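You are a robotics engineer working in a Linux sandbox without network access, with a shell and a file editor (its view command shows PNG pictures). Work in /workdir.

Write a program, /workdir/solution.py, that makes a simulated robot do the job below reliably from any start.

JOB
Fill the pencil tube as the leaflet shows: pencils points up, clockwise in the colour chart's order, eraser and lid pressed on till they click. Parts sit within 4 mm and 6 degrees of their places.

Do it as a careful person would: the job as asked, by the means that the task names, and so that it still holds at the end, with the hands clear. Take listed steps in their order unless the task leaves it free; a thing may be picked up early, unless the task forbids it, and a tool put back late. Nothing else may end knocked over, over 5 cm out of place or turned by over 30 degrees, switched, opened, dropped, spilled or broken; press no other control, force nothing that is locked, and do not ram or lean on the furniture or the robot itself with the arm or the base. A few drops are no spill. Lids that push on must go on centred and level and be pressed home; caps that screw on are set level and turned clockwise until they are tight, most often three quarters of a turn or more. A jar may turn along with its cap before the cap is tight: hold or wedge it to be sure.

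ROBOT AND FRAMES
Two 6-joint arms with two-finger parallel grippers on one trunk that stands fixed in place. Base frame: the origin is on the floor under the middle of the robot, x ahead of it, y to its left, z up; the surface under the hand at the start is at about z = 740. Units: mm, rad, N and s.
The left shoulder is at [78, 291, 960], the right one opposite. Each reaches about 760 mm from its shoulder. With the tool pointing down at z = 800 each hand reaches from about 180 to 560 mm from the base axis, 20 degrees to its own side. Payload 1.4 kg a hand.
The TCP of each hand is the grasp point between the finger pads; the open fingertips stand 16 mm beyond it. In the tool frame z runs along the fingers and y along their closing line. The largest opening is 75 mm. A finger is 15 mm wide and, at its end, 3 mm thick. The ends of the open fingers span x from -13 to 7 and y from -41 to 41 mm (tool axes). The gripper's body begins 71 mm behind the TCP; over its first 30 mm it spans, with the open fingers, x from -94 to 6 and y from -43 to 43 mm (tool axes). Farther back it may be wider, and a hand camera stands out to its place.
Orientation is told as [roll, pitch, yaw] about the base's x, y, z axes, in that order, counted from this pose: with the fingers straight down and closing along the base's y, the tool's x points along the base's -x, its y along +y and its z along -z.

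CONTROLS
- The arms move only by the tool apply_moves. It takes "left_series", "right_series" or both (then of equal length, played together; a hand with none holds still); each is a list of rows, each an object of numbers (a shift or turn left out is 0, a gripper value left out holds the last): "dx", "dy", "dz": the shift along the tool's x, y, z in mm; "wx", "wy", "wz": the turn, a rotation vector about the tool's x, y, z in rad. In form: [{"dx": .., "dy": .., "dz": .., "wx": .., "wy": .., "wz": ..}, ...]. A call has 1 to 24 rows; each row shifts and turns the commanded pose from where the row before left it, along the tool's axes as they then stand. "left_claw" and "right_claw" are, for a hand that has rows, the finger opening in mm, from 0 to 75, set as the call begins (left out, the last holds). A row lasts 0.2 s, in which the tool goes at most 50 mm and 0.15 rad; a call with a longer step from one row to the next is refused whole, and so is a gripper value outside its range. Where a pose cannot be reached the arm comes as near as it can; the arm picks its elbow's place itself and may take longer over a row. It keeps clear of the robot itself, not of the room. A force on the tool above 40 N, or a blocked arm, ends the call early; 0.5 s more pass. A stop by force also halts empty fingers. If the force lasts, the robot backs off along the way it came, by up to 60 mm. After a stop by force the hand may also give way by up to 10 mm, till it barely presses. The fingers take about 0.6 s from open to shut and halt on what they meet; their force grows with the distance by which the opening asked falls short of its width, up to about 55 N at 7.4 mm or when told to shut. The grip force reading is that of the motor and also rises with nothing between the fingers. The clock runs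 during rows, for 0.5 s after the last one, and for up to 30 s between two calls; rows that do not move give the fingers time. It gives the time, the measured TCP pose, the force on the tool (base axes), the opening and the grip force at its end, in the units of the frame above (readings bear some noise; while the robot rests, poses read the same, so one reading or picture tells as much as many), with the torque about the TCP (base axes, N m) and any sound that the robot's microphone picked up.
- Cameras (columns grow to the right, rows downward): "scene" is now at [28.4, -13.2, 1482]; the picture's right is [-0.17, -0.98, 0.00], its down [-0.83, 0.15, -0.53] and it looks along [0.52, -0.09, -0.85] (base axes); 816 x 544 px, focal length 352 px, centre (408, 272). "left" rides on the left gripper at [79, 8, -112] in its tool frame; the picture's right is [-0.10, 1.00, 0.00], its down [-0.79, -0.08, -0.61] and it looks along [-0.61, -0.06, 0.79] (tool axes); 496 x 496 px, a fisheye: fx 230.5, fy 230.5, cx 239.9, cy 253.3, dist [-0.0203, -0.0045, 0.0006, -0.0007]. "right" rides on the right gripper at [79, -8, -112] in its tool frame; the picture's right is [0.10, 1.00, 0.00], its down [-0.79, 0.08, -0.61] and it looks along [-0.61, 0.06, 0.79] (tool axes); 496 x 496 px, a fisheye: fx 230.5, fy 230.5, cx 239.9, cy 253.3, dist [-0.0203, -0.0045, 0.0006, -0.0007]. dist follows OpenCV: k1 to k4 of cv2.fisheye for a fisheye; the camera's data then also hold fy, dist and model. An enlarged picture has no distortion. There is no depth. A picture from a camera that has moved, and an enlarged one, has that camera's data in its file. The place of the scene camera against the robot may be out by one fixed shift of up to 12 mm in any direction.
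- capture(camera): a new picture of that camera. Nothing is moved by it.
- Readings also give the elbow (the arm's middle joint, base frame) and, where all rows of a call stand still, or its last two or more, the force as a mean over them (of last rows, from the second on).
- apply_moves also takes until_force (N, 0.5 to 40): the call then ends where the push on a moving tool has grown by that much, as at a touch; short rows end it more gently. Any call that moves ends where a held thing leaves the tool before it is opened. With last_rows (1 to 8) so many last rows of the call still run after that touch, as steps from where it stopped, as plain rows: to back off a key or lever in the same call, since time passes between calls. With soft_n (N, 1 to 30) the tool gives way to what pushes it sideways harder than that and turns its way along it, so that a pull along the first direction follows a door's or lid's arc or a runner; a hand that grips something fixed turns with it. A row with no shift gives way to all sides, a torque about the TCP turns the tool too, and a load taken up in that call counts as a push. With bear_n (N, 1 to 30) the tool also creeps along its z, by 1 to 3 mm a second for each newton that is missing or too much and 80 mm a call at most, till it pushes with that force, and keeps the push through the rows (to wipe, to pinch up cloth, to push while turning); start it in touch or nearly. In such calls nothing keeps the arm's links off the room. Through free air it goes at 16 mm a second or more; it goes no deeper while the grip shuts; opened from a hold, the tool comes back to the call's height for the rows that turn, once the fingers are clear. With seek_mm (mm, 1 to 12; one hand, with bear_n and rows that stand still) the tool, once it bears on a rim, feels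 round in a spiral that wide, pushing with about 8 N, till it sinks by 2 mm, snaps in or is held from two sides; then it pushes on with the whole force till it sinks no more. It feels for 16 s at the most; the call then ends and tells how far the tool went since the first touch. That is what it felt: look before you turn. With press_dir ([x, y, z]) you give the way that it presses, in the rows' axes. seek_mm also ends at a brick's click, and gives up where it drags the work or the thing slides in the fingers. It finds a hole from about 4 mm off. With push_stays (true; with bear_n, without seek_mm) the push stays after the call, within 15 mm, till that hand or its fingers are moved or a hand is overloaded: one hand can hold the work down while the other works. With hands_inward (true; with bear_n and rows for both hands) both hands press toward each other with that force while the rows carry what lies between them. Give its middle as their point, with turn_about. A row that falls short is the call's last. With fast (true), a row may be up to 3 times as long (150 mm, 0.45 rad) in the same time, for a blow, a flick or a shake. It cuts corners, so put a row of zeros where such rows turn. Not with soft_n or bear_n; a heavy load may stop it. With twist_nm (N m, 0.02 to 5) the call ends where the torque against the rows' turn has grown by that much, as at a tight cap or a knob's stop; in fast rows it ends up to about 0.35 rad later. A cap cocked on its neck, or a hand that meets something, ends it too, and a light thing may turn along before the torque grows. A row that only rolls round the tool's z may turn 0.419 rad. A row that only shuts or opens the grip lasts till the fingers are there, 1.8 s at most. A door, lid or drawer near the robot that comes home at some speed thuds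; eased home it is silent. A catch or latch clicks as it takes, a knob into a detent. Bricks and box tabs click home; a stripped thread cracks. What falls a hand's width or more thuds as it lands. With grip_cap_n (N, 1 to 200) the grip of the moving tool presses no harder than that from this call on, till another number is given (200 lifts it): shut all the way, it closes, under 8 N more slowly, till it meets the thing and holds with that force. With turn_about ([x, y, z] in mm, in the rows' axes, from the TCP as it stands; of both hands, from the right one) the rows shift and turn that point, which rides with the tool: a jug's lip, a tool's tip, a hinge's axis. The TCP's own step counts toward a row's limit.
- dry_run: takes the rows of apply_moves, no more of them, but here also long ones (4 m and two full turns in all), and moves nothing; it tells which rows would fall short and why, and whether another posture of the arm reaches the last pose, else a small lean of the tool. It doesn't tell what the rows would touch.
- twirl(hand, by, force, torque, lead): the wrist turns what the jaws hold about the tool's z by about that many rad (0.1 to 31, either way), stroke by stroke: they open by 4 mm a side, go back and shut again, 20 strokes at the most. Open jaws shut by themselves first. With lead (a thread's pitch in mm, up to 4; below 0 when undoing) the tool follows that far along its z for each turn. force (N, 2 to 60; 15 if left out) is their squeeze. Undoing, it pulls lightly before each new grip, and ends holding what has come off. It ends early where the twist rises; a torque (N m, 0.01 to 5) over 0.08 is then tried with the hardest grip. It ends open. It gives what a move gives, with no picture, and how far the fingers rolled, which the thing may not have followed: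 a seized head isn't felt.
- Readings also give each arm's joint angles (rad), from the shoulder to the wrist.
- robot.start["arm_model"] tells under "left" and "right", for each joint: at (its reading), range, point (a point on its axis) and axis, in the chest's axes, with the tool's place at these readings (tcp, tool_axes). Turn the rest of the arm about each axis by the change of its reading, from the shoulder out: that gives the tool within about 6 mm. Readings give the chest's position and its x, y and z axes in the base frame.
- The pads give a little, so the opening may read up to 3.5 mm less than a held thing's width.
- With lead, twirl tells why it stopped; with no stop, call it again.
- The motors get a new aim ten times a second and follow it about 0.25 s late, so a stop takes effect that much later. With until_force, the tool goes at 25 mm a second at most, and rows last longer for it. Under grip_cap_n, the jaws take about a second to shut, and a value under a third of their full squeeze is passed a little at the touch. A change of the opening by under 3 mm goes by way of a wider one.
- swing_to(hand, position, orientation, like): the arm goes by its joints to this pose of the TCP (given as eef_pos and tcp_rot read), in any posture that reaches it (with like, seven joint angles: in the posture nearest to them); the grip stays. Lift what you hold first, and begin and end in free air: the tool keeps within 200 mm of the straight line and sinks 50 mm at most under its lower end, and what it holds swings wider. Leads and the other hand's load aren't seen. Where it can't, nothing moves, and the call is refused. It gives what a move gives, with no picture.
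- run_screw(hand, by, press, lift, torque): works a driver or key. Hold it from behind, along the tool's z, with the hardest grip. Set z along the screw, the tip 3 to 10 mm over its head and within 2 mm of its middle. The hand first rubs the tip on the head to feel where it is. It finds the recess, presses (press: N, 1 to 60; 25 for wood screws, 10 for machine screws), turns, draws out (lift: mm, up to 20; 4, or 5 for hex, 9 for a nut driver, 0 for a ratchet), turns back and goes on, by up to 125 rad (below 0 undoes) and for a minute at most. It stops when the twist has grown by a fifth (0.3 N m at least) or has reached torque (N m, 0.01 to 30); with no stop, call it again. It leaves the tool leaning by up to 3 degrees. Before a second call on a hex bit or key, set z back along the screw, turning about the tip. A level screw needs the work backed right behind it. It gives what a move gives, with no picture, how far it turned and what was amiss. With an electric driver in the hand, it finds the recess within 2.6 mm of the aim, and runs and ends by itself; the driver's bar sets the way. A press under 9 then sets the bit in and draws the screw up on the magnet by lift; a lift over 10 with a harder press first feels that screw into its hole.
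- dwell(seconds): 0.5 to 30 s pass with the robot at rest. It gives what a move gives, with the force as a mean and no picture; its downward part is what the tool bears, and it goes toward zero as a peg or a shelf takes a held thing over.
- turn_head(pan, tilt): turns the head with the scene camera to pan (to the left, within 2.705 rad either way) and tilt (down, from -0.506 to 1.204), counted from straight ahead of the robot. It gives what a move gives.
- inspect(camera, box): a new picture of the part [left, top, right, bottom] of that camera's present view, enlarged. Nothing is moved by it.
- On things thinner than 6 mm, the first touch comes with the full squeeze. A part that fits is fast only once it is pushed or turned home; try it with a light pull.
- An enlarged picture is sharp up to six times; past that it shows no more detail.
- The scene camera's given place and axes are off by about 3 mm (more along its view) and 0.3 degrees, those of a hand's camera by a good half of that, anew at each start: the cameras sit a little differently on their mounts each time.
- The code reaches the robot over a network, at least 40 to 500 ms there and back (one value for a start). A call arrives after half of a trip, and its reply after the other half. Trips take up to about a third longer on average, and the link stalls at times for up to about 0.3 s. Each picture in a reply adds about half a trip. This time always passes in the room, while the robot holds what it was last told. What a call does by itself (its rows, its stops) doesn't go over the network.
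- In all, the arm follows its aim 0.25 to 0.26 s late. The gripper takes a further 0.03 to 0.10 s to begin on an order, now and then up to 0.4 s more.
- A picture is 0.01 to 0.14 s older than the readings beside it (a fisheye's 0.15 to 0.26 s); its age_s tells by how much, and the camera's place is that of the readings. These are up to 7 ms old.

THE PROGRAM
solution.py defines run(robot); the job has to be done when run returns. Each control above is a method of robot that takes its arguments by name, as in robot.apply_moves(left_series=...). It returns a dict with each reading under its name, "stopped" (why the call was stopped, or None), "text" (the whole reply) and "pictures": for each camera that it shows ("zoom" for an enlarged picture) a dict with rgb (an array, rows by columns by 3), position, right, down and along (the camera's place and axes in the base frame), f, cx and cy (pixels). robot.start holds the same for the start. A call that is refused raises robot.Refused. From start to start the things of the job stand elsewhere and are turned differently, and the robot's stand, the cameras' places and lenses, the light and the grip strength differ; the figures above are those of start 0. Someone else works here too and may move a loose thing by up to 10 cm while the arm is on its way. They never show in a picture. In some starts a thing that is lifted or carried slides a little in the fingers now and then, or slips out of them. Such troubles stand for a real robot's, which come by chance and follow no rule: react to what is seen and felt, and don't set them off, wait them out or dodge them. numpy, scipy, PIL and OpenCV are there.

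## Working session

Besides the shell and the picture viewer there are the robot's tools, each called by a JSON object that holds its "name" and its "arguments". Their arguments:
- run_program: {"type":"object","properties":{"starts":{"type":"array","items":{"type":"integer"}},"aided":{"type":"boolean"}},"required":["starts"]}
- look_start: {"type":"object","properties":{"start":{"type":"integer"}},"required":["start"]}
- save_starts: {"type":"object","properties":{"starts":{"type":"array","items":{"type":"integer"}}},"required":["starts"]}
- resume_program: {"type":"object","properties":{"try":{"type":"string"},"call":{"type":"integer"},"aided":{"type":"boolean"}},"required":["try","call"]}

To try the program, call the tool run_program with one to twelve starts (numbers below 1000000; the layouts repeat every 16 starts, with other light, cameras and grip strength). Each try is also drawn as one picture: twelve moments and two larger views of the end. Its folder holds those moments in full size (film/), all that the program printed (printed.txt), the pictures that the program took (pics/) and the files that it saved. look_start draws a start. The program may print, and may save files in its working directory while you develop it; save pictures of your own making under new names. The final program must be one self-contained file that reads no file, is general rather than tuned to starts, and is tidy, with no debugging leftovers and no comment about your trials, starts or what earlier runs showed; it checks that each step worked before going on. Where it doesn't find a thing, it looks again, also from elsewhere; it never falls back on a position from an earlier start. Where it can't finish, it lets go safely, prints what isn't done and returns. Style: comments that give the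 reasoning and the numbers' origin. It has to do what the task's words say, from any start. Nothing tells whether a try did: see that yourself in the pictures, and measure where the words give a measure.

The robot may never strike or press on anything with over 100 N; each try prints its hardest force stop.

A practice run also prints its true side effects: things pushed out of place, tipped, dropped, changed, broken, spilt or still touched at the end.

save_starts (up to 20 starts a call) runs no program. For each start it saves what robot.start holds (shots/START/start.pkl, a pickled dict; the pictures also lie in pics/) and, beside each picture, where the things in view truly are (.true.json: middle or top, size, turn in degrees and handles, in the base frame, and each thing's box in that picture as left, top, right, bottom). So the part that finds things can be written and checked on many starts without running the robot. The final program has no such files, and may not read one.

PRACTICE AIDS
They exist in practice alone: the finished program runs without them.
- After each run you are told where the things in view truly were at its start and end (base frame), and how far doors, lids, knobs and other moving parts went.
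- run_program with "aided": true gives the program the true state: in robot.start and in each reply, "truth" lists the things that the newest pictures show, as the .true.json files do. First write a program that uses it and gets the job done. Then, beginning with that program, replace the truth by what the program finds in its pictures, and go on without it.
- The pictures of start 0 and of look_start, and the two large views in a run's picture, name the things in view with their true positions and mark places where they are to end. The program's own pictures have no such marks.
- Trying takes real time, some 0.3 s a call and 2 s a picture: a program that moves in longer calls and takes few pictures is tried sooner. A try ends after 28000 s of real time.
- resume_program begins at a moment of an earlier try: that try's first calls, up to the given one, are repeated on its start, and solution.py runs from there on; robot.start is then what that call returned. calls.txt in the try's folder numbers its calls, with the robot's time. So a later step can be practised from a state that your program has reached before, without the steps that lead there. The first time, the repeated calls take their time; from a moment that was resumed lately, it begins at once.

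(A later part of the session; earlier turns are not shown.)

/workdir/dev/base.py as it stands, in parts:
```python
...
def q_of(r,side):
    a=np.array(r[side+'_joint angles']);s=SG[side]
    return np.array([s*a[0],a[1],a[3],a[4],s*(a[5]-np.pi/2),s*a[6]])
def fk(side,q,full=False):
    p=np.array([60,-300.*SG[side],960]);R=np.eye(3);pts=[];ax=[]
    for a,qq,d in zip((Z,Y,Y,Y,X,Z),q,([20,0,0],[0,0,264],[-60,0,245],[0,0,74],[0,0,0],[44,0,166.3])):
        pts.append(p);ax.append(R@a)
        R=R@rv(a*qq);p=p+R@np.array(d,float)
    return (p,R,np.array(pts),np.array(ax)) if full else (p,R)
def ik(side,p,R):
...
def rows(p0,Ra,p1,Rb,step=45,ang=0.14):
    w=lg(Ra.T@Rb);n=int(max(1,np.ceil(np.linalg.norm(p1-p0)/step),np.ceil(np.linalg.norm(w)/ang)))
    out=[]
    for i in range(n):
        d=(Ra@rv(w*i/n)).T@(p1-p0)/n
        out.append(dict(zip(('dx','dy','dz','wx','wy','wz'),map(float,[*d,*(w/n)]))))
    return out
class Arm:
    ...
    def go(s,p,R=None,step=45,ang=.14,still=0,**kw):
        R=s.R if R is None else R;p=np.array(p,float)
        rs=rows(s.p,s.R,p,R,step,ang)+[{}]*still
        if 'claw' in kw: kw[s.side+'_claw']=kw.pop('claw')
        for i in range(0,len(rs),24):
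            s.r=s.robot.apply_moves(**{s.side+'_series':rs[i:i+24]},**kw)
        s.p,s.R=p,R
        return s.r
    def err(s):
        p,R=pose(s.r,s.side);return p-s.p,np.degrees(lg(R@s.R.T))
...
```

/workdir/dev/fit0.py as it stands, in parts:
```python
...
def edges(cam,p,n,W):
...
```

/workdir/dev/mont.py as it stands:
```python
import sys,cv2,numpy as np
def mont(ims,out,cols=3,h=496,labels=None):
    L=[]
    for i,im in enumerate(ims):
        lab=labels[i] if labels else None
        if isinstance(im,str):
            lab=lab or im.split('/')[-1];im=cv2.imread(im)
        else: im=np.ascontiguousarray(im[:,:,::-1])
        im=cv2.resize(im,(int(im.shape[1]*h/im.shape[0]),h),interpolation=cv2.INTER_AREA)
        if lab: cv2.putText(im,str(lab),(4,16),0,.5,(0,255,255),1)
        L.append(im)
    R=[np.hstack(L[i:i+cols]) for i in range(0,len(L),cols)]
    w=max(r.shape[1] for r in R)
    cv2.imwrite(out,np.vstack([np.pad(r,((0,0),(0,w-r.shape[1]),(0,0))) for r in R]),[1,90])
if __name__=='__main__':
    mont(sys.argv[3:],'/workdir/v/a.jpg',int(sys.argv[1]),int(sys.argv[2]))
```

{"name": "run_program", "arguments": {"starts": [2,18], "aided": true}}

```text
start 2: the program ran to its end; ended at 27 s after 20 calls; force stops 1, the hardest at 40 N; side effects: none; picture: runs/011_start2/film.png
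truly, at the start (base frame, mm): round stone holder middle [459.0, -99.0, 755.0], turned 98.0 degrees; short card tube middle [550.0, -284.0, 790.0], turned 104.0 degrees; ten-hole insert middle [378.0, -262.0, 796.0], turned 13.0 degrees; red drawing pencil middle [520.0, 151.0, 761.0], turned -90.0 degrees; orange drawing pencil middle [520.0, 55.0, 761.0], turned -90.0 degrees; yellow drawing pencil middle [520.0, 223.0, 761.0], turned -90.0 degrees; green drawing pencil middle [520.0, 103.0, 761.0], turned -90.0 degrees; teal drawing pencil middle [520.0, 7.0, 761.0], turned -90.0 degrees; blue drawing pencil middle [520.0, 175.0, 761.0], turned -90.0 degrees; purple drawing pencil middle [520.0, 79.0, 761.0], turned -90.0 degrees; pink drawing pencil middle [520.0, 199.0, 761.0], turned -90.0 degrees; brown drawing pencil middle [520.0, 31.0, 761.0], turned -90.0 degrees; black drawing pencil middle [520.0, 127.0, 761.0], turned -90.0 degrees; round cap eraser middle [649.0, -183.0, 752.0], turned 30.0 degrees; tall clear lid middle [422.0, -488.0, 801.0], turned -89.0 degrees; pencil tray middle [520.0, 115.0, 750.0], turned -90.0 degrees
truly, at the end (base frame, mm): round stone holder middle [459.0, -99.0, 755.0], turned 98.0 degrees; short card tube middle [550.0, -284.0, 790.0], turned 104.0 degrees; ten-hole insert middle [378.0, -262.0, 796.0], turned 13.0 degrees; red drawing pencil middle [520.0, 151.0, 761.0], turned -90.0 degrees; orange drawing pencil middle [520.0, 55.0, 761.0], turned -90.0 degrees; yellow drawing pencil middle [520.0, 223.0, 761.0], turned -90.0 degrees; green drawing pencil middle [520.0, 103.0, 761.0], turned -90.0 degrees; teal drawing pencil middle [520.0, 7.0, 761.0], turned -90.0 degrees; blue drawing pencil middle [520.0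, 175.0, 761.0], turned -90.0 degrees; purple drawing pencil middle [520.0, 79.0, 761.0], turned -90.0 degrees; pink drawing pencil middle [520.0, 199.0, 761.0], turned -90.0 degrees; brown drawing pencil middle [520.0, 31.0, 761.0], turned -90.0 degrees; black drawing pencil middle [520.0, 127.0, 761.0], turned -90.0 degrees; round cap eraser middle [649.0, -183.0, 752.0], turned 30.0 degrees; tall clear lid middle [422.0, -488.0, 801.0], turned -89.0 degrees; pencil tray middle [520.0, 115.0, 750.0], turned -90.0 degrees
above None [375.5, -16.7, 779.2] [-4.  -2.2  2.4] [-0.03  0.08 -0.08] [  3.  34. -17. -36.  -9.  -7.] [ 0.36 -0.08  1.25  0.65 -0.16  0.14]
down None [375.9, -15.8, 770.8] [-4.2 -1.7  2.7] [-0.03  0.1  -0.04] [  1.  32. -15. -33.  -9.  -9.] [ 0.62 -0.19  1.15  0.58 -0.28  0.14]
down STOP [376.1, -15.1, 766.4] [-1.1 -1.  -0.1] [-0.01  0.    0.  ] [ -1.  42. -13. -43. -11.  -9.] [-0.    0.33  0.65  0.32  0.   -0.  ]
[0.    0.417 0.279 0.15  0.005 0.   ]
0 None [373.0, -17.8, 766.0] [ 3.3  3.8 -2.4] [ 0.08 -0.07  0.03] [ 2. 28.  4. 11. -0. -0.] [ 0.29 -0.11 -1.56 -0.79 -0.12 -0.  ]
2 None [372.2, -18.2, 765.6] [ 3.4  4.2 -1.5] [ 0.04 -0.08  0.05] [-0. 40.  9. 24.  1. -2.] [ 0.4  -0.52 -1.93 -0.96 -0.14 -0.03]
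4 None [371.4, -18.1, 765.7] [3.9 3.2 0.2] [-0.01 -0.01  0.08] [-2. 49. 15. 39.  2. -3.] [-0.03 -1.06 -2.17 -1.05  0.   -0.09]
6 None [370.3, -18.0, 764.7] [4.  3.7 1.5] [-0.02  0.03  0.05] [-3. 59. 16. 64.  2. -5.] [ 0.07 -1.63 -2.65 -1.27 -0.04 -0.04]
8 None [370.0, -18.3, 764.3] [4.3 3.6 2.4] [0.04 0.   0.03] [-2. 69. 22. 79.  4. -5.] [-0.06 -2.08 -3.02 -1.49 -0.01 -0.02]
10 None [369.0, -18.6, 763.8] [4.  3.5 4.6] [0.04 0.04 0.06] [ -3.  79.  23. 101.   5.  -5.] [ 0.02 -2.87 -3.44 -1.7  -0.08 -0.02]
12 None [368.6, -19.2, 762.7] [2.9 2.7 6.9] [ 0.04  0.02 -0.01] [ -2.  88.  30. 115.   7.  -7.] [ 0.01 -3.53 -3.48 -1.75 -0.06  0.03]
14 None [367.9, -19.3, 762.1] [2.4 3.1 8.3] [0.04 0.   0.08] [ -3.  98.  32. 137.   8.  -7.] [ 0.36 -4.08 -3.8  -1.94 -0.22 -0.01]
12 None [368.4, -19.4, 762.5] [2.9 2.7 6.1] [-0.01 -0.03  0.01] [ -2.  88.  25. 125.   7.  -7.] [ 0.03 -3.22 -3.27 -1.65 -0.02 -0.03]
8 None [369.7, -19.1, 763.8] [1.7 1.3 5.1] [ 0.05 -0.06  0.09] [-2. 69. 16. 88.  4. -5.] [ 0.01 -2.53 -2.31 -1.21 -0.05 -0.08]
4 None [371.4, -19.0, 765.2] [0.8 2.2 0.3] [ 0.11 -0.07 -0.03] [ 0. 49.  2. 60.  2. -3.] [ 0.43 -0.65 -1.07 -0.58 -0.18  0.08]
0 None [372.1, -18.9, 766.1] [ 0.5  2.2 -1.2] [ 0.06 -0.1   0.01] [ 2. 30. -6. 21. -0. -3.] [ 0.56  0.01 -0.57 -0.32 -0.2   0.03]
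up None [359.5, -31.1, 811.1] [ 0.5  0.5 -3.1] [ 0.06 -0.08  0.01] [  4.  17. -15. -29.   2.  -2.] [ 0.03  0.98  0.53  0.13  0.01 -0.02]

start 18: the program ran to its end; ended at 14 s after 15 calls; force stops 1, the hardest at 40 N; side effects: none; picture: runs/011_start18/film.png
truly, at the start (base frame, mm): round stone holder middle [459.0, -99.0, 755.0], turned 98.0 degrees; short card tube middle [550.0, -284.0, 790.0], turned 104.0 degrees; ten-hole insert middle [378.0, -262.0, 796.0], turned 13.0 degrees; red drawing pencil middle [520.0, 151.0, 761.0], turned -90.0 degrees; orange drawing pencil middle [520.0, 55.0, 761.0], turned -90.0 degrees; yellow drawing pencil middle [520.0, 223.0, 761.0], turned -90.0 degrees; green drawing pencil middle [520.0, 103.0, 761.0], turned -90.0 degrees; teal drawing pencil middle [520.0, 7.0, 761.0], turned -90.0 degrees; blue drawing pencil middle [520.0, 175.0, 761.0], turned -90.0 degrees; purple drawing pencil middle [520.0, 79.0, 761.0], turned -90.0 degrees; pink drawing pencil middle [520.0, 199.0, 761.0], turned -90.0 degrees; brown drawing pencil middle [520.0, 31.0, 761.0], turned -90.0 degrees; black drawing pencil middle [520.0, 127.0, 761.0], turned -90.0 degrees; round cap eraser middle [649.0, -183.0, 752.0], turned 30.0 degrees; tall clear lid middle [422.0, -488.0, 801.0], turned -89.0 degrees; pencil tray middle [520.0, 115.0, 750.0], turned -90.0 degrees
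truly, at the end (base frame, mm): round stone holder middle [459.0, -99.0, 755.0], turned 98.0 degrees; short card tube middle [550.0, -284.0, 790.0], turned 104.0 degrees; ten-hole insert middle [395.0, -257.0, 796.0], turned 10.0 degrees; red drawing pencil middle [520.0, 151.0, 761.0], turned -90.0 degrees; orange drawing pencil middle [520.0, 55.0, 761.0], turned -90.0 degrees; yellow drawing pencil middle [520.0, 223.0, 761.0], turned -90.0 degrees; green drawing pencil middle [520.0, 103.0, 761.0], turned -90.0 degrees; teal drawing pencil middle [520.0, 7.0, 761.0], turned -90.0 degrees; blue drawing pencil middle [520.0, 175.0, 761.0], turned -90.0 degrees; purple drawing pencil middle [520.0, 79.0, 761.0], turned -90.0 degrees; pink drawing pencil middle [520.0, 199.0, 761.0], turned -90.0 degrees; brown drawing pencil middle [520.0, 31.0, 761.0], turned -90.0 degrees; black drawing pencil middle [520.0, 127.0, 761.0], turned -90.0 degrees; round cap eraser middle [649.0, -183.0, 752.0], turned 30.0 degrees; tall clear lid middle [422.0, -488.0, 801.0], turned -89.0 degrees; tube tray middle [515.0, -290.0, 747.0], turned -90.0 degrees
near None [352.4, -278.0, 884.4] [ 0.  -1.3  2. ] [-0.03  0.07  0.07] [  157.   360. -1111.   678.  -710.   100.] [-0.31 -0.48 -0.33  0.15  0.17 -0.08]
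at None [342.0, -261.3, 823.6] [ 0.8 -4.2 15.2] [-0.2  -0.11 -0.03] [ 264.  132. -850.  390. -685.  298.] [-1.25 -4.2  -2.71  0.56  0.23  0.01]
time: 8.2
left_eef_pos: [340.8, -19.9, 1015.3]
left_tcp_rot: [0.04, -1.077, -0.456]
left_force: [0.2, -0.4, 2.9]
left_mean force: [0.55, 0.12, 2.75]
left_ft_torque: [-0.04, 0.1, -0.02]
left_width: 6.2 (array([-0.984, -0.23 ,  8.923]), array([-1.417,  0.15 ,  0.147])) (array([ -84.375, -202.313, -220.4  ]), array([-40.831,   3.143,  -4.475]))
[150, 0, 350, 200] 115.6 247.8 247.8 (496, 496, 3) [ 0.567  0.274 -0.777] 0.206
[100, 20, 400, 320] 115.6 247.8 247.8 (496, 496, 3) [ 0.567  0.273 -0.777] 0.229
[200, 10, 283, 93] 441.5 241.8 870.1 (496, 496, 3) [ 0.567  0.273 -0.777] 0.206
[20, 150, 220, 350] 302.9 522.1 258.1 (496, 496, 3) [ 0.567  0.273 -0.777] 0.229
[ 0.567  0.273 -0.777]
closer None [340.4, -260.2, 820.9] [ 1.3 -7.  23.8] [-0.35 -0.3  -0.07] [ 290.   95. -763.  357. -677.  333.] [-2.08 -6.68 -4.61  0.44  0.45 -0.03]
time: 11.9
left_eef_pos: [340.5, -19.9, 1014.7]
left_tcp_rot: [0.042, -1.077, -0.457]
left_force: [0
closer STOP [332.7, -254.0, 805.3] [ 0.1  1.8 -2.4] [ 0.03 -0.06 -0.01] [ 309.   18. -697.  338. -651.  380.] [ 0.48  0.53  0.26 -0.19 -0.21  0.04]
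time: 13.1
left_eef_pos: [340.8, -19.7, 1014.7]
left_tcp_rot: [0.04, -1.077, -0.454]
left_force: [0.
closer None [318.4, -254.0, 799.1] [ 3.9 -1.6 -1.5] [0.04 0.06 0.01] [ 341.  -25. -639.  277. -640.  429.] [-0.58 -0.21 -1.31 -0.92  0.29 -0.08]
time: 14.4
left_eef_pos: [340.9, -19.6, 1014.7]
left_tcp_rot: [0.04, -1.077, -0.454]
left_force: [-0
```

```bash
cd /workdir; cut -c1-330 runs/011_start18/calls.txt | head -20; python3 - <<'E'
import pickle
L=pickle.load(open('runs/011_start18/log.pkl','rb'))
print(L[0][2]['stopped'],L[0][2]['text'][-900:])
E
```

```text
1 3.1 s apply_moves
2 4.4 s apply_moves
3 6.5 s apply_moves
4 8.2 s apply_moves
5 8.4 s capture
6 8.7 s inspect
7 9.0 s inspect
8 9.3 s inspect
9 9.6 s inspect
10 9.9 s inspect
11 10.2 s capture
12 10.5 s capture
13 11.9 s apply_moves
14 13.1 s apply_moves
15 14.4 s apply_moves
None time: 6.5
left_eef_pos: [340.9, -19.8, 1015.9]
left_tcp_rot: [0.038, -1.078, -0.454]
left_force: [0.0, 0.5, 3.5]
left_mean force: [0.42, 0.51, 2.62]
left_ft_torque: [0.01, 0.09, -0.01]
left_width: 6.2
left_gripper_force: 0.1
left_joint angles: [1.023, -0.045, 0.0, 2.056, 0.14, 2.103, 0.3]
left_elbow: [66.4, 294.1, 1225.9]
right_eef_pos: [352.4, -278.0, 884.4]
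right_tcp_rot: [0.265, -0.005, 0.035]
right_force: [0.0, -1.3, 2.0]
right_mean force: [-0.41, -0.46, 1.64]
right_ft_torque: [-0.03, 0.07, 0.07]
right_width: 25.1
right_gripper_force: 0.1
right_joint angles: [-0.059, 0.325, 0.0, 1.857, 0.981, 1.306, -0.098]
right_elbow: [162.2, -305.4, 1211.3]
right joints allow a turn about the tool's z of: [2.269, -2.094]
chest position: [-0.3, -0.0, 960.1]
chest axes: [[1.0, 0.0, 0.0], [0.0, 1.0, 0.0], [0.0, 0.0, 1.0]]
head pan, tilt: [-0.274, 0.981]
```

View /workdir/runs/011_start18/film.png

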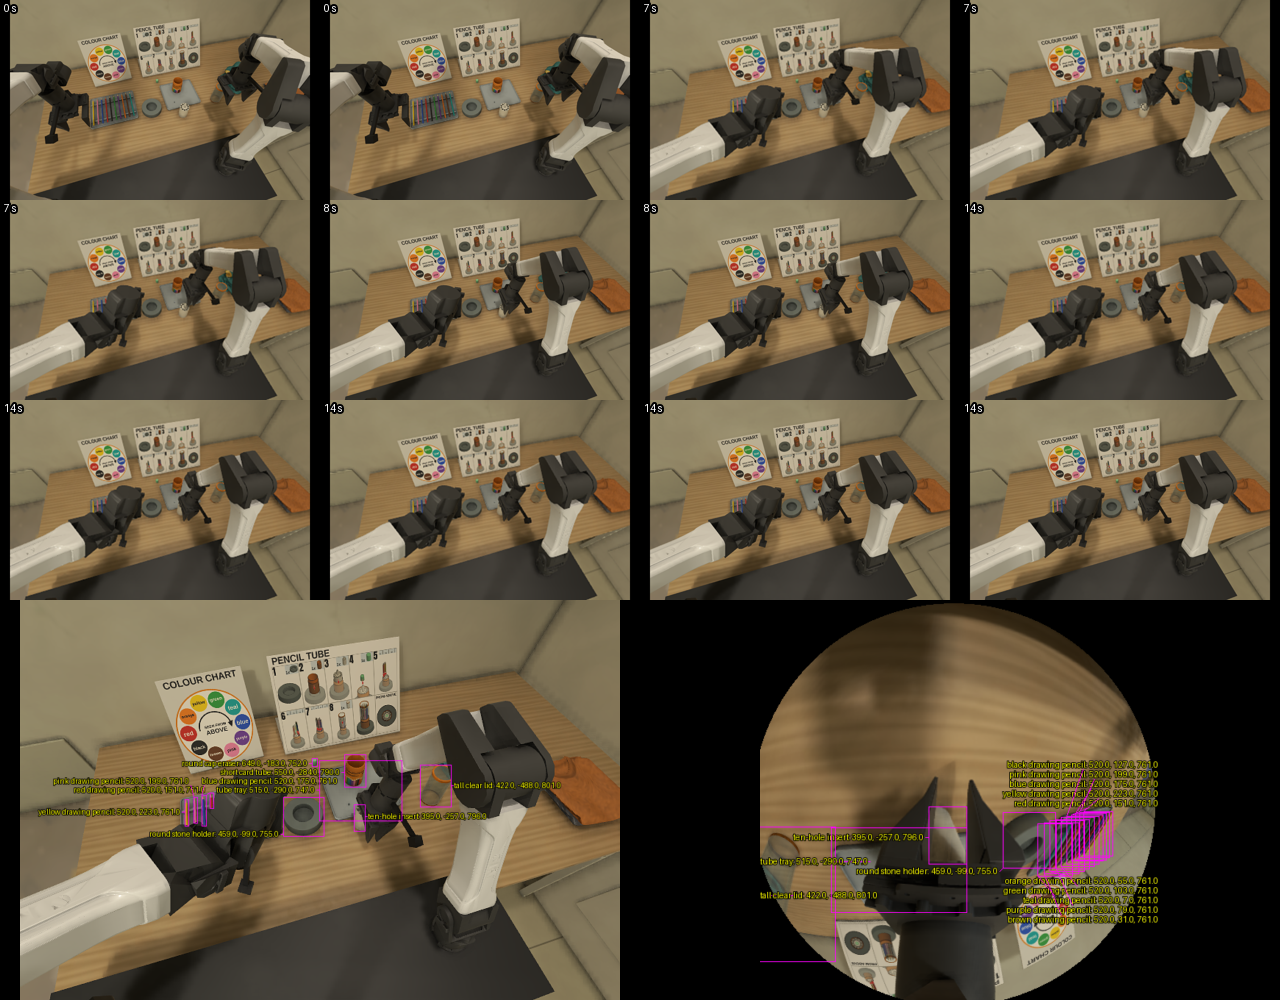

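```bash
cd /workdir; cat > solution.py <<'E'
import sys,os,time
sys.path.insert(0,'/workdir/dev')
from base import *
def run(robot):
    start=int(os.getcwd().split('start')[-1])
    A=Arm(robot,'right');B=Arm(robot,'left');log=[]
    def show(tag):
        r=A.r;print(tag,r['stopped'],r['right_eef_pos'],A.p,[l for l in r['text'].split('\n') if l.split(':')[0] not in r],[k for k in r if k not in robot.start])
    def jgo(A,q,**kw):
        q0=ik(A.side,A.p,A.R);n=int(np.ceil(abs(q-q0).sum()/.13));rs=[];p,R=A.p,A.R
        for i in range(n):
            p1,R1=fk(A.side,q0+(q-q0)*(i+1)/n);rs+=rows(p,R,p1,R1,49,.149);p,R=p1,R1
        rs+=[{}]*2
        for i in range(0,len(rs),24): A.r=robot.apply_moves(**{A.side+'_series':rs[i:i+24]},**kw)
        A.p,A.R=p,R
    if start==2:
        A.go([400,-400,1100]);show('too far');A.go(A.p,still=2);show('still')
        A.r=robot.apply_moves(right_series=[dict(dx=10)]);show('back10')
        A.r=robot.apply_moves(right_series=[dict(dx=45)]*2+[{}]*2);show('back90')
    else:
        qL=np.array([-1.024,-0.029,2.068,0.123,-0.539,-0.285]);qR=np.array([0.252,0.568,1.131,1.172,-0.95,0.268])
        jgo(B,qL,left_claw=7);p,R=fk('right',qR)
        jgo(A,ik('right',p-R[:,2]*80,R),right_claw=25);show('near')
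        A.go(p,R,still=3);show('at');print(B.err(),A.err())
        L=[robot.capture(camera='scene'),robot.inspect(camera='scene',box=[200,120,470,300])]
        for box in ([170,20,310,160],[150,25,330,205],[130,40,350,260],[198,0,282,84]):
            r=robot.inspect(camera='right',box=box);z=r['pictures']['zoom'];print(box,z['f'],z['cx'],z['cy']);L.append(r)
        L+=[robot.capture(camera='right'),robot.capture(camera='left')]
        for d in (20,20,20):
            A.go(A.p-np.array([.844,-.395,.363])*d,still=2);show('closer')
            if A.r['stopped']: break
        log.append(L)
    pickle.dump(log,open('log.pkl','wb'))
E
```

```text
(no output)
```

{"name": "run_program", "arguments": {"starts": [2,18], "aided": true}}

```text
start 2: the program ran to its end; ended at 4 s after 4 calls; force stops 0; side effects: none; picture: runs/012_start2/film.png
truly, at the start (base frame, mm): round stone holder middle [459.0, -99.0, 755.0], turned 98.0 degrees; short card tube middle [550.0, -284.0, 790.0], turned 104.0 degrees; ten-hole insert middle [378.0, -262.0, 796.0], turned 13.0 degrees; red drawing pencil middle [520.0, 151.0, 761.0], turned -90.0 degrees; orange drawing pencil middle [520.0, 55.0, 761.0], turned -90.0 degrees; yellow drawing pencil middle [520.0, 223.0, 761.0], turned -90.0 degrees; green drawing pencil middle [520.0, 103.0, 761.0], turned -90.0 degrees; teal drawing pencil middle [520.0, 7.0, 761.0], turned -90.0 degrees; blue drawing pencil middle [520.0, 175.0, 761.0], turned -90.0 degrees; purple drawing pencil middle [520.0, 79.0, 761.0], turned -90.0 degrees; pink drawing pencil middle [520.0, 199.0, 761.0], turned -90.0 degrees; brown drawing pencil middle [520.0, 31.0, 761.0], turned -90.0 degrees; black drawing pencil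 middle [520.0, 127.0, 761.0], turned -90.0 degrees; round cap eraser middle [649.0, -183.0, 752.0], turned 30.0 degrees; tall clear lid middle [422.0, -488.0, 801.0], turned -89.0 degrees; pencil tray middle [520.0, 115.0, 750.0], turned -90.0 degrees
truly, at the end (base frame, mm): round stone holder middle [459.0, -99.0, 755.0], turned 98.0 degrees; short card tube middle [550.0, -284.0, 790.0], turned 104.0 degrees; ten-hole insert middle [378.0, -262.0, 796.0], turned 13.0 degrees; red drawing pencil middle [520.0, 151.0, 761.0], turned -90.0 degrees; orange drawing pencil middle [520.0, 55.0, 761.0], turned -90.0 degrees; yellow drawing pencil middle [520.0, 223.0, 761.0], turned -90.0 degrees; green drawing pencil middle [520.0, 103.0, 761.0], turned -90.0 degrees; teal drawing pencil middle [520.0, 7.0, 761.0], turned -90.0 degrees; blue drawing pencil middle [520.0, 175.0, 761.0], turned -90.0 degrees; purple drawing pencil middle [520.0, 79.0, 761.0], turned -90.0 degrees; pink drawing pencil middle [520.0, 199.0, 761.0], turned -90.0 degrees; brown drawing pencil middle [520.0, 31.0, 761.0], turned -90.0 degrees; black drawing pencil middle [520.0, 127.0, 761.0], turned -90.0 degrees; round cap eraser middle [649.0, -183.0, 752.0], turned 30.0 degrees; tall clear lid middle [422.0, -488.0, 801.0], turned -89.0 degrees; pencil tray middle [520.0, 115.0, 750.0], turned -90.0 degrees
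too far None [314.4, -434.5, 1027.0] [ 400. -400. 1100.] [] ['right hand out of reach, approached as far as the arm can', "right joints allow a turn about the tool's z of"]
still None [311.0, -432.7, 1027.6] [ 400. -400. 1100.] [] ['left_mean force', 'right_mean force', "right joints allow a turn about the tool's z of"]
back10 None [309.7, -433.4, 1027.1] [ 400. -400. 1100.] [] ["right joints allow a turn about the tool's z of"]
back90 None [215.4, -426.2, 1029.0] [ 400. -400. 1100.] [] ['left_mean force', 'right_mean force', "right joints allow a turn about the tool's z of"]

start 18: the program ran to its end; ended at 21 s after 16 calls; force stops 0; side effects: none; picture: runs/012_start18/film.png
truly, at the start (base frame, mm): round stone holder middle [459.0, -99.0, 755.0], turned 98.0 degrees; short card tube middle [550.0, -284.0, 790.0], turned 104.0 degrees; ten-hole insert middle [378.0, -262.0, 796.0], turned 13.0 degrees; red drawing pencil middle [520.0, 151.0, 761.0], turned -90.0 degrees; orange drawing pencil middle [520.0, 55.0, 761.0], turned -90.0 degrees; yellow drawing pencil middle [520.0, 223.0, 761.0], turned -90.0 degrees; green drawing pencil middle [520.0, 103.0, 761.0], turned -90.0 degrees; teal drawing pencil middle [520.0, 7.0, 761.0], turned -90.0 degrees; blue drawing pencil middle [520.0, 175.0, 761.0], turned -90.0 degrees; purple drawing pencil middle [520.0, 79.0, 761.0], turned -90.0 degrees; pink drawing pencil middle [520.0, 199.0, 761.0], turned -90.0 degrees; brown drawing pencil middle [520.0, 31.0, 761.0], turned -90.0 degrees; black drawing pencil middle [520.0, 127.0, 761.0], turned -90.0 degrees; round cap eraser middle [649.0, -183.0, 752.0], turned 30.0 degrees; tall clear lid middle [422.0, -488.0, 801.0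], turned -89.0 degrees; pencil tray middle [520.0, 115.0, 750.0], turned -90.0 degrees
truly, at the end (base frame, mm): round stone holder middle [459.0, -99.0, 755.0], turned 98.0 degrees; short card tube middle [550.0, -284.0, 790.0], turned 104.0 degrees; ten-hole insert middle [378.0, -262.0, 796.0], turned 13.0 degrees; red drawing pencil middle [520.0, 151.0, 761.0], turned -90.0 degrees; orange drawing pencil middle [520.0, 55.0, 761.0], turned -90.0 degrees; yellow drawing pencil middle [520.0, 223.0, 761.0], turned -90.0 degrees; green drawing pencil middle [520.0, 103.0, 761.0], turned -90.0 degrees; teal drawing pencil middle [520.0, 7.0, 761.0], turned -90.0 degrees; blue drawing pencil middle [520.0, 175.0, 761.0], turned -90.0 degrees; purple drawing pencil middle [520.0, 79.0, 761.0], turned -90.0 degrees; pink drawing pencil middle [520.0, 199.0, 761.0], turned -90.0 degrees; brown drawing pencil middle [520.0, 31.0, 761.0], turned -90.0 degrees; black drawing pencil middle [520.0, 127.0, 761.0], turned -90.0 degrees; round cap eraser middle [649.0, -183.0, 752.0], turned 30.0 degrees; tall clear lid middle [422.0, -488.0, 801.0], turned -89.0 degrees; tube tray middle [515.0, -290.0, 747.0], turned -90.0 degrees
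near None [424.8, -215.5, 1048.1] [ 430.554 -125.107 1088.841] [] ['right hand out of reach, approached as far as the arm can', "right joints allow a turn about the tool's z of"]
at None [431.7, -159.7, 979.7] [ 426.375  -58.987 1044.   ] [] ['left_mean force', 'right_mean force', "right joints allow a turn about the tool's z of"]
(array([ 1.716, -0.83 , -4.577]), array([ 1.166,  0.859, -0.461])) (array([   5.325, -100.713,  -64.3  ]), array([-14.276,  -3.896,  -4.242]))
[170, 20, 310, 160] 352.1 247.5 647.3
[150, 25, 330, 205] 307.6 247.6 561.3
[130, 40, 350, 260] 294.1 247.5 483.8
[198, 0, 282, 84] 115.6 247.8 247.8
closer None [417.3, -153.1, 968.6] [ 409.495  -51.087 1036.74 ] [] ['left_mean force', 'right_mean force', "right joints allow a turn about the tool's z of"]
closer None [401.7, -146.1, 959.4] [ 392.615  -43.187 1029.48 ] [] ['left_mean force', 'right_mean force', "right joints allow a turn about the tool's z of"]
closer None [385.2, -137.3, 950.5] [ 375.735  -35.287 1022.22 ] [] ['left_mean force', 'right_mean force', "right joints allow a turn about the tool's z of"]
```

```bash
cd /workdir/dev; python3 - <<'E'
from base import *
qR=np.array([0.252,0.568,1.131,1.172,-0.95,0.268]);p,R=fk('right',qR)
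q1=ik('right',p-R[:,2]*80,R);print(q1)
s=pickle.load(open('../shots/18/start.pkl','rb'));q0=q_of(s,'right');print(q0)
for t in np.linspace(0,1,15): print(round(t,2),q0+(q1-q0)*t,fk('right',q0+(q1-q0)*t)[0])
print(s['arm_model']['right']['range'])
E
head -5 ../runs/012_start18/calls.txt
```

```text
[ 0.098  0.685  0.746  1.659 -0.975  0.002]
[-0.499  0.099  1.801  1.257  0.012 -0.49 ]
0.0 [-0.499  0.099  1.801  1.257  0.012 -0.49 ] [ 272.866 -441.906  960.871]
0.07 [-0.456  0.141  1.726  1.286 -0.058 -0.455] [ 295.295 -426.208  966.685]
0.14 [-0.414  0.183  1.65   1.314 -0.129 -0.42 ] [ 316.508 -408.698  973.083]
0.21 [-0.371  0.225  1.575  1.343 -0.199 -0.385] [ 336.325 -389.528  980.062]
0.29 [-0.328  0.266  1.499  1.372 -0.27  -0.349] [ 354.582 -368.865  987.616]
0.36 [-0.286  0.308  1.424  1.401 -0.34  -0.314] [ 371.135 -346.894  995.73 ]
0.43 [-0.243  0.35   1.349  1.429 -0.411 -0.279] [ 385.861 -323.811 1004.385]
0.5 [-0.2    0.392  1.273  1.458 -0.481 -0.244] [ 398.656 -299.825 1013.554]
0.57 [-0.158  0.434  1.198  1.487 -0.552 -0.209] [ 409.443 -275.152 1023.207]
0.64 [-0.115  0.476  1.122  1.516 -0.622 -0.174] [ 418.165 -250.012 1033.306]
0.71 [-0.072  0.517  1.047  1.544 -0.693 -0.139] [ 424.792 -224.631 1043.809]
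0.79 [-0.03   0.559  0.972  1.573 -0.763 -0.103] [ 429.317 -199.232 1054.669]
0.86 [ 0.013  0.601  0.896  1.602 -0.834 -0.068] [ 431.755 -174.036 1065.832]
0.93 [ 0.056  0.643  0.821  1.631 -0.904 -0.033] [ 432.147 -149.258 1077.243]
1.0 [ 0.098  0.685  0.746  1.659 -0.975  0.002] [ 430.554 -125.107 1088.841]
[[-2.58309, 3.01942], [-1.53589, 2.05949], [0.0, 0.0], [0.03491, 3.05433], [-1.53589, 1.53589], [0.03491, 3.10669], [-2.05949, 2.05949]]
1 5.5 s apply_moves
2 6.8 s apply_moves
3 12.3 s apply_moves
4 13.2 s apply_moves
5 14.9 s apply_moves
```

```bash
mkdir -p /workdir/dev/parts; cd /workdir/dev/parts; cat > 0_head.py <<'E'
"""Fill the pencil tube as the leaflet shows.

Order of work: tube into the holder, insert into the tube, eraser onto the insert's pin,
ten pencils points up and clockwise in the chart's order, lid on.

The fits leave about a millimetre of play, while the arms' readings are off by several
millimetres and degrees. So one Kalman filter (World) holds the errors of the cameras and
arms together with the poses of all parts, and every picture corrects it by fitting the
parts' known outlines to the picture's edges. The arms (Arm) are steered joint by joint
against their friction. Job holds the steps and their checks.

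Units: mm, rad, N, s. Poses are 4 x 4 matrices; a twist is a shift and a rotation vector.
"""
import itertools
from collections import namedtuple
from functools import cached_property

import cv2
import numpy as np
from scipy.ndimage import gaussian_filter1d
from scipy.optimize import linear_sum_assignment
from scipy.spatial import ConvexHull

X, Y, Z = np.eye(3)
ZERO = np.zeros(3)
TABLE = 740.0  # height of the table top, from the task; it defines the estimate's heights


class Setback(Exception):
    """A step did not work; the step is tried again from its beginning."""


# ------------------------------------------------------------------ rigid motions

def unit(v):
    return v / (np.linalg.norm(v, axis=-1, keepdims=True) + 1e-12)


def frame(shift=ZERO, turn=ZERO):
    """The pose with this position and this rotation vector."""
    pose = np.eye(4)
    pose[:3, :3] = cv2.Rodrigues(np.asarray(turn, float))[0]
    pose[:3, 3] = shift
    return pose


def from_axes(origin, x, y, z):
    return np.vstack([np.column_stack([x, y, z, origin]), [0, 0, 0, 1]])


def from_twist(twist):
    return frame(twist[:3], twist[3:])


def twist_of(pose):
    return np.concatenate([pose[:3, 3], cv2.Rodrigues(pose[:3, :3])[0].ravel()])


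def inverse(pose):
    back = np.eye(4)
    back[:3, :3] = pose[:3, :3].T
    back[:3, 3] = -pose[:3, 3] @ pose[:3, :3]
    return back


def carry(pose, points):
    """Points given in a pose's axes, told in the axes that the pose is given in."""
    return points @ pose[:3, :3].T + pose[:3, 3]


def shifted(pose, shift):
    moved = pose.copy()
    moved[:3, 3] += shift
    return moved


def adjoint(pose):
    """Maps a small twist in a pose's own axes to the same motion in the outer axes."""
    matrix = np.zeros((6, 6))
    matrix[:3, :3] = matrix[3:, 3:] = pose[:3, :3]
    matrix[:3, 3:] = np.cross(pose[:3, 3], pose[:3, :3].T).T
    return matrix


def along(origin, axis, across=Z):
    """A pose whose z runs along axis and whose y lies as near to across as it can."""
    x = unit(np.cross(across, axis))
    return from_axes(origin, x, np.cross(axis, x), axis)


def hand_pose(position, heading, tilt):
    """The tool with a level closing line, leaning by tilt from straight down toward heading."""
    return frame(position, Z * heading) @ frame(turn=Y * (np.pi - tilt))


def bearing(v):
    return np.arctan2(v[1], v[0])


def wrap(angle):
    return (angle + np.pi) % (2 * np.pi) - np.pi


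def circle(radius, height, count):
    angles = 2 * np.pi * np.arange(count) / count
    return np.column_stack([radius * np.cos(angles), radius * np.sin(angles), np.full(count, height)])

E
cat > 1_arm.py <<'E'

# ------------------------------------------------------------------ the arms

# Joint axes, the links after them and the ranges, as robot.start["arm_model"] tells them.
# The last link ends at the TCP. Angles count as for the right arm; the left is its mirror.
AXES = np.array([Z, Y, Y, Y, X, Z])
LINKS = np.array([[20, 0, 0], [0, 0, 264], [-60, 0, 245], [0, 0, 74], [0, 0, 0], [44, 0, 166.3]])
LOWER = np.array([-2.583, -1.536, 0.3, -1.536, -1.536, -2.059])
UPPER = np.array([3.019, 2.059, 3.054, 1.536, 1.536, 2.059])

# A joint moves only once its aim is this far ahead (rad, measured in small steps).
FRICTION = np.array([0.006, 0.022, 0.016, 0.018, 0.010, 0.009])
# Torque per radian of aim beyond that (N m, measured by pressing on the table).
STIFFNESS = np.array([70.0, 65.0, 75.0, 13.0, 11.0, 10.0])
# The soft wrist joints trail the others by about 0.09 s, which is this part of a row.
WRIST_LEAD = np.array([0, 0, 0, 0.45, 0.45, 0.45])


class Hull:
    """A convex piece of the robot: its faces for lines of sight, its skin for clearances."""

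    def __init__(self, corners):
        corners = np.array(corners, float)
        faces = np.unique(ConvexHull(corners).equations.round(4), axis=0)
        self.faces = np.resize(faces, (12, 4))  # repeated to one length, so that hulls stack
        halves = [(a + b) / 2 for a, b in itertools.combinations(corners, 2)]
        self.skin = np.unique(np.vstack([corners, halves]), axis=0)


def block(*ranges):
    return Hull(list(itertools.product(*ranges)))


# Pieces by the link that carries them (6 is the tool), from the task's figures and pictures.
PIECES = [(1, block((-45, 45), (-48, 48), (-40, 305))),
          (2, block((-100, 35), (-45, 45), (-40, 90))),
          (2, block((-95, -25), (-38, 38), (90, 280))),
          (3, block((-75, 35), (-40, 40), (0, 108))),
          (6, block((-76, -12), (-32, 32), (-166, -95))),
          (6, block((-94, 6), (-46, 46), (-101, -70))),
          (6, block((-22, 75), (-14, 14), (-136, -118))),
          (6, block((68, 104), (-24, 24), (-140, -104)))]
# A finger is a wedge: (x, thickness, z) of its corners, with the pad's face at y = 0.
FINGER = [(3, 3, 16), (-7.5, 3, 16), (10, 25, -69), (-89, 12, -69)]
FINGERS = {side: Hull([(x, side * y, z) for x, thick, z in FINGER for y in (0, thick)])
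           for side in (1, -1)}


def chain(q):
    """Poses of the six links and of the tool, seen from the shoulder."""
    poses, pose, link = [], np.eye(4), ZERO
    for axis, angle, next_link in zip(AXES, q, LINKS):
        pose = pose @ frame(link, axis * angle)
        poses.append(pose)
        link = next_link
    return poses + [pose @ frame(link)]


def joints_for(pose):
    """Joint angles (elbow up) for a tool pose seen from the shoulder; None if too far."""
    wrist = carry(pose, -LINKS[5])
    swivel = bearing(wrist)
    rest = frame(turn=-Z * swivel) @ pose
    sway, pitch = -np.arcsin(np.clip(rest[1, 2], -1, 1)), np.arctan2(rest[0, 2], rest[2, 2])
    roll = bearing((frame(turn=-X * sway) @ frame(turn=-Y * pitch) @ rest)[:, 0])
    out = np.hypot(*wrist[:2]) - LINKS[0, 0] - LINKS[3, 2] * np.sin(pitch)
    up = wrist[2] - LINKS[3, 2] * np.cos(pitch)
    upper, fore = LINKS[1, 2], np.linalg.norm(LINKS[2])
    cosine = (out ** 2 + up ** 2 - upper ** 2 - fore ** 2) / (2 * upper * fore)
    if abs(cosine) > 1:
        return None
    bend = np.arccos(cosine)
    shoulder = np.arctan2(out, up) - np.arctan2(fore * np.sin(bend), upper + fore * cosine)
    elbow = bend + np.arctan2(-LINKS[2, 0], LINKS[2, 2])
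    return np.array([swivel, shoulder, elbow, wrap(pitch - shoulder - elbow), sway, roll])


def room_left(q):
    """How far the joint that is nearest to an end of its range can still turn."""
    return -1.0 if q is None else min((q - LOWER).min(), (UPPER - q).min())


class Arm:
    """What is read from one arm and what it was told."""

    def __init__(self, side, reply):
        self.side = side
        self.outward = 1 if side == "left" else -1
        self.shoulder = frame([60, 300 * self.outward, 960])
        self.read(reply)
        self.aim = self.q.copy()
        self.opening = self.width
        self.slack = {1: FRICTION.copy(), -1: FRICTION.copy()}  # learnt anew as the arm moves
        self.holds = None

    def read(self, reply):
        roll, pitch, yaw = reply[self.side + "_tcp_rot"]
        pose = (frame(reply[self.side + "_eef_pos"], Z * yaw) @ frame(turn=Y * pitch)
                @ frame(turn=X * roll) @ frame(turn=Y * np.pi))
        self.q = joints_for(inverse(self.shoulder) @ pose)
        self.width = reply[self.side + "_width"]
        self.force = np.array(reply[self.side + "_force"])

    def rows_through(self, aims):
        """Rows of apply_moves that take the commanded pose through these joint angles."""
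        poses = [chain(q)[-1] for q in [self.aim] + list(aims)]
        return [dict(zip(("dx", "dy", "dz", "wx", "wy", "wz"), twist_of(inverse(a) @ b).tolist()))
                for a, b in zip(poses, poses[1:])]

    def ahead(self, step):
        """How far the aim has to lead each joint for it to move the way of step."""
        return np.where(step > 0, self.slack[1], -self.slack[-1])

    def learn(self, step):
        """After a free move, the aim's lead on each moved joint is its friction there."""
        for way, slack in self.slack.items():
            moved = step * way > 0
            lead = np.clip(way * (self.aim - self.q), 0.1 * FRICTION, 2.2 * FRICTION)
            slack[moved] += 0.7 * (lead - slack)[moved]


def between(a, b, stride=45.0):
    """Even steps in the joints from a to b, short enough for a row (50 mm, 0.15 rad)."""
    count = 1
    while True:
        path = np.linspace(a, b, count + 1)
        poses = [chain(q)[-1] for q in path]
        steps = np.array([twist_of(inverse(p) @ r) for p, r in zip(poses, poses[1:])])
        excess = max(np.linalg.norm(steps[:, :3], axis=1).max() / stride,
                     np.linalg.norm(steps[:, 3:], axis=1).max() / 0.14)
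        if excess <= 1:
            return list(path[1:])
        count = int(np.ceil(count * excess))

E
cat > 2_shapes.py <<'E'

# ------------------------------------------------------------------ the parts

Outline = namedtuple("Outline", "points tangents outward spins")
SMOOTH, LINE = 0, 1  # a profile's corner shows only against the background, or always


class Shape:
    """A part that is round about its z axis, with z = 0 at its foot.

    profiles: runs of (radius, height, SMOOTH or LINE), outward along the underside, then up
    shells:   (inner radius, outer radius, foot, top) of what is solid, for sight and clearance
    paints:   (colour, points that show this colour from any side)
    marks:    circles (middle, radius) off the axis, which tell how the part is turned
    """

    def __init__(self, profiles, shells, paints, marks=(), ring_points=40, loose_edge=0.03):
        self.profiles = [np.array(profile, float) for profile in profiles]
        self.shells = np.array(shells, float)
        self.paints = [(colour, np.array(points, float)) for colour, points in paints]
        self.marks, self.ring_points, self.loose_edge = marks, ring_points, loose_edge
        self.radius, self.height = self.shells[:, 1].max(), self.shells[:, 3].max()
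        self.skin = np.vstack([circle(outer, z, 8) for _, outer, foot, top in self.shells
                               for z in np.linspace(foot, top, int((top - foot) // 40) + 2)])

    def outline(self, eye):
        """Points on the lines that the part shows to an eye at this place, hidden or not."""
        rows = [row for profile in self.profiles for row in self.profile_lines(profile, eye)]
        for middle, radius in self.marks:
            rows += [(middle + radius * out, np.cross(Z, out), ZERO, middle) for out in circle(1, 0, 8)]
        return Outline(*np.array(rows).transpose(1, 0, 2))

    def profile_lines(self, profile, eye):
        toward, distance = unit(eye * [1, 1, 0]), np.hypot(*eye[:2])
        sideways = np.cross(Z, toward)
        corners = profile[:, :2]
        normals = unit(np.diff(corners, axis=0)[:, ::-1] * [1, -1])
        # A band of the surface faces the eye where slope * cos(angle from the eye's side) > least.
        slope = normals[:, 0] * distance
        least = normals[:, 0] * corners[:-1, 0] - normals[:, 1] * (eye[2] - corners[:-1, 1])
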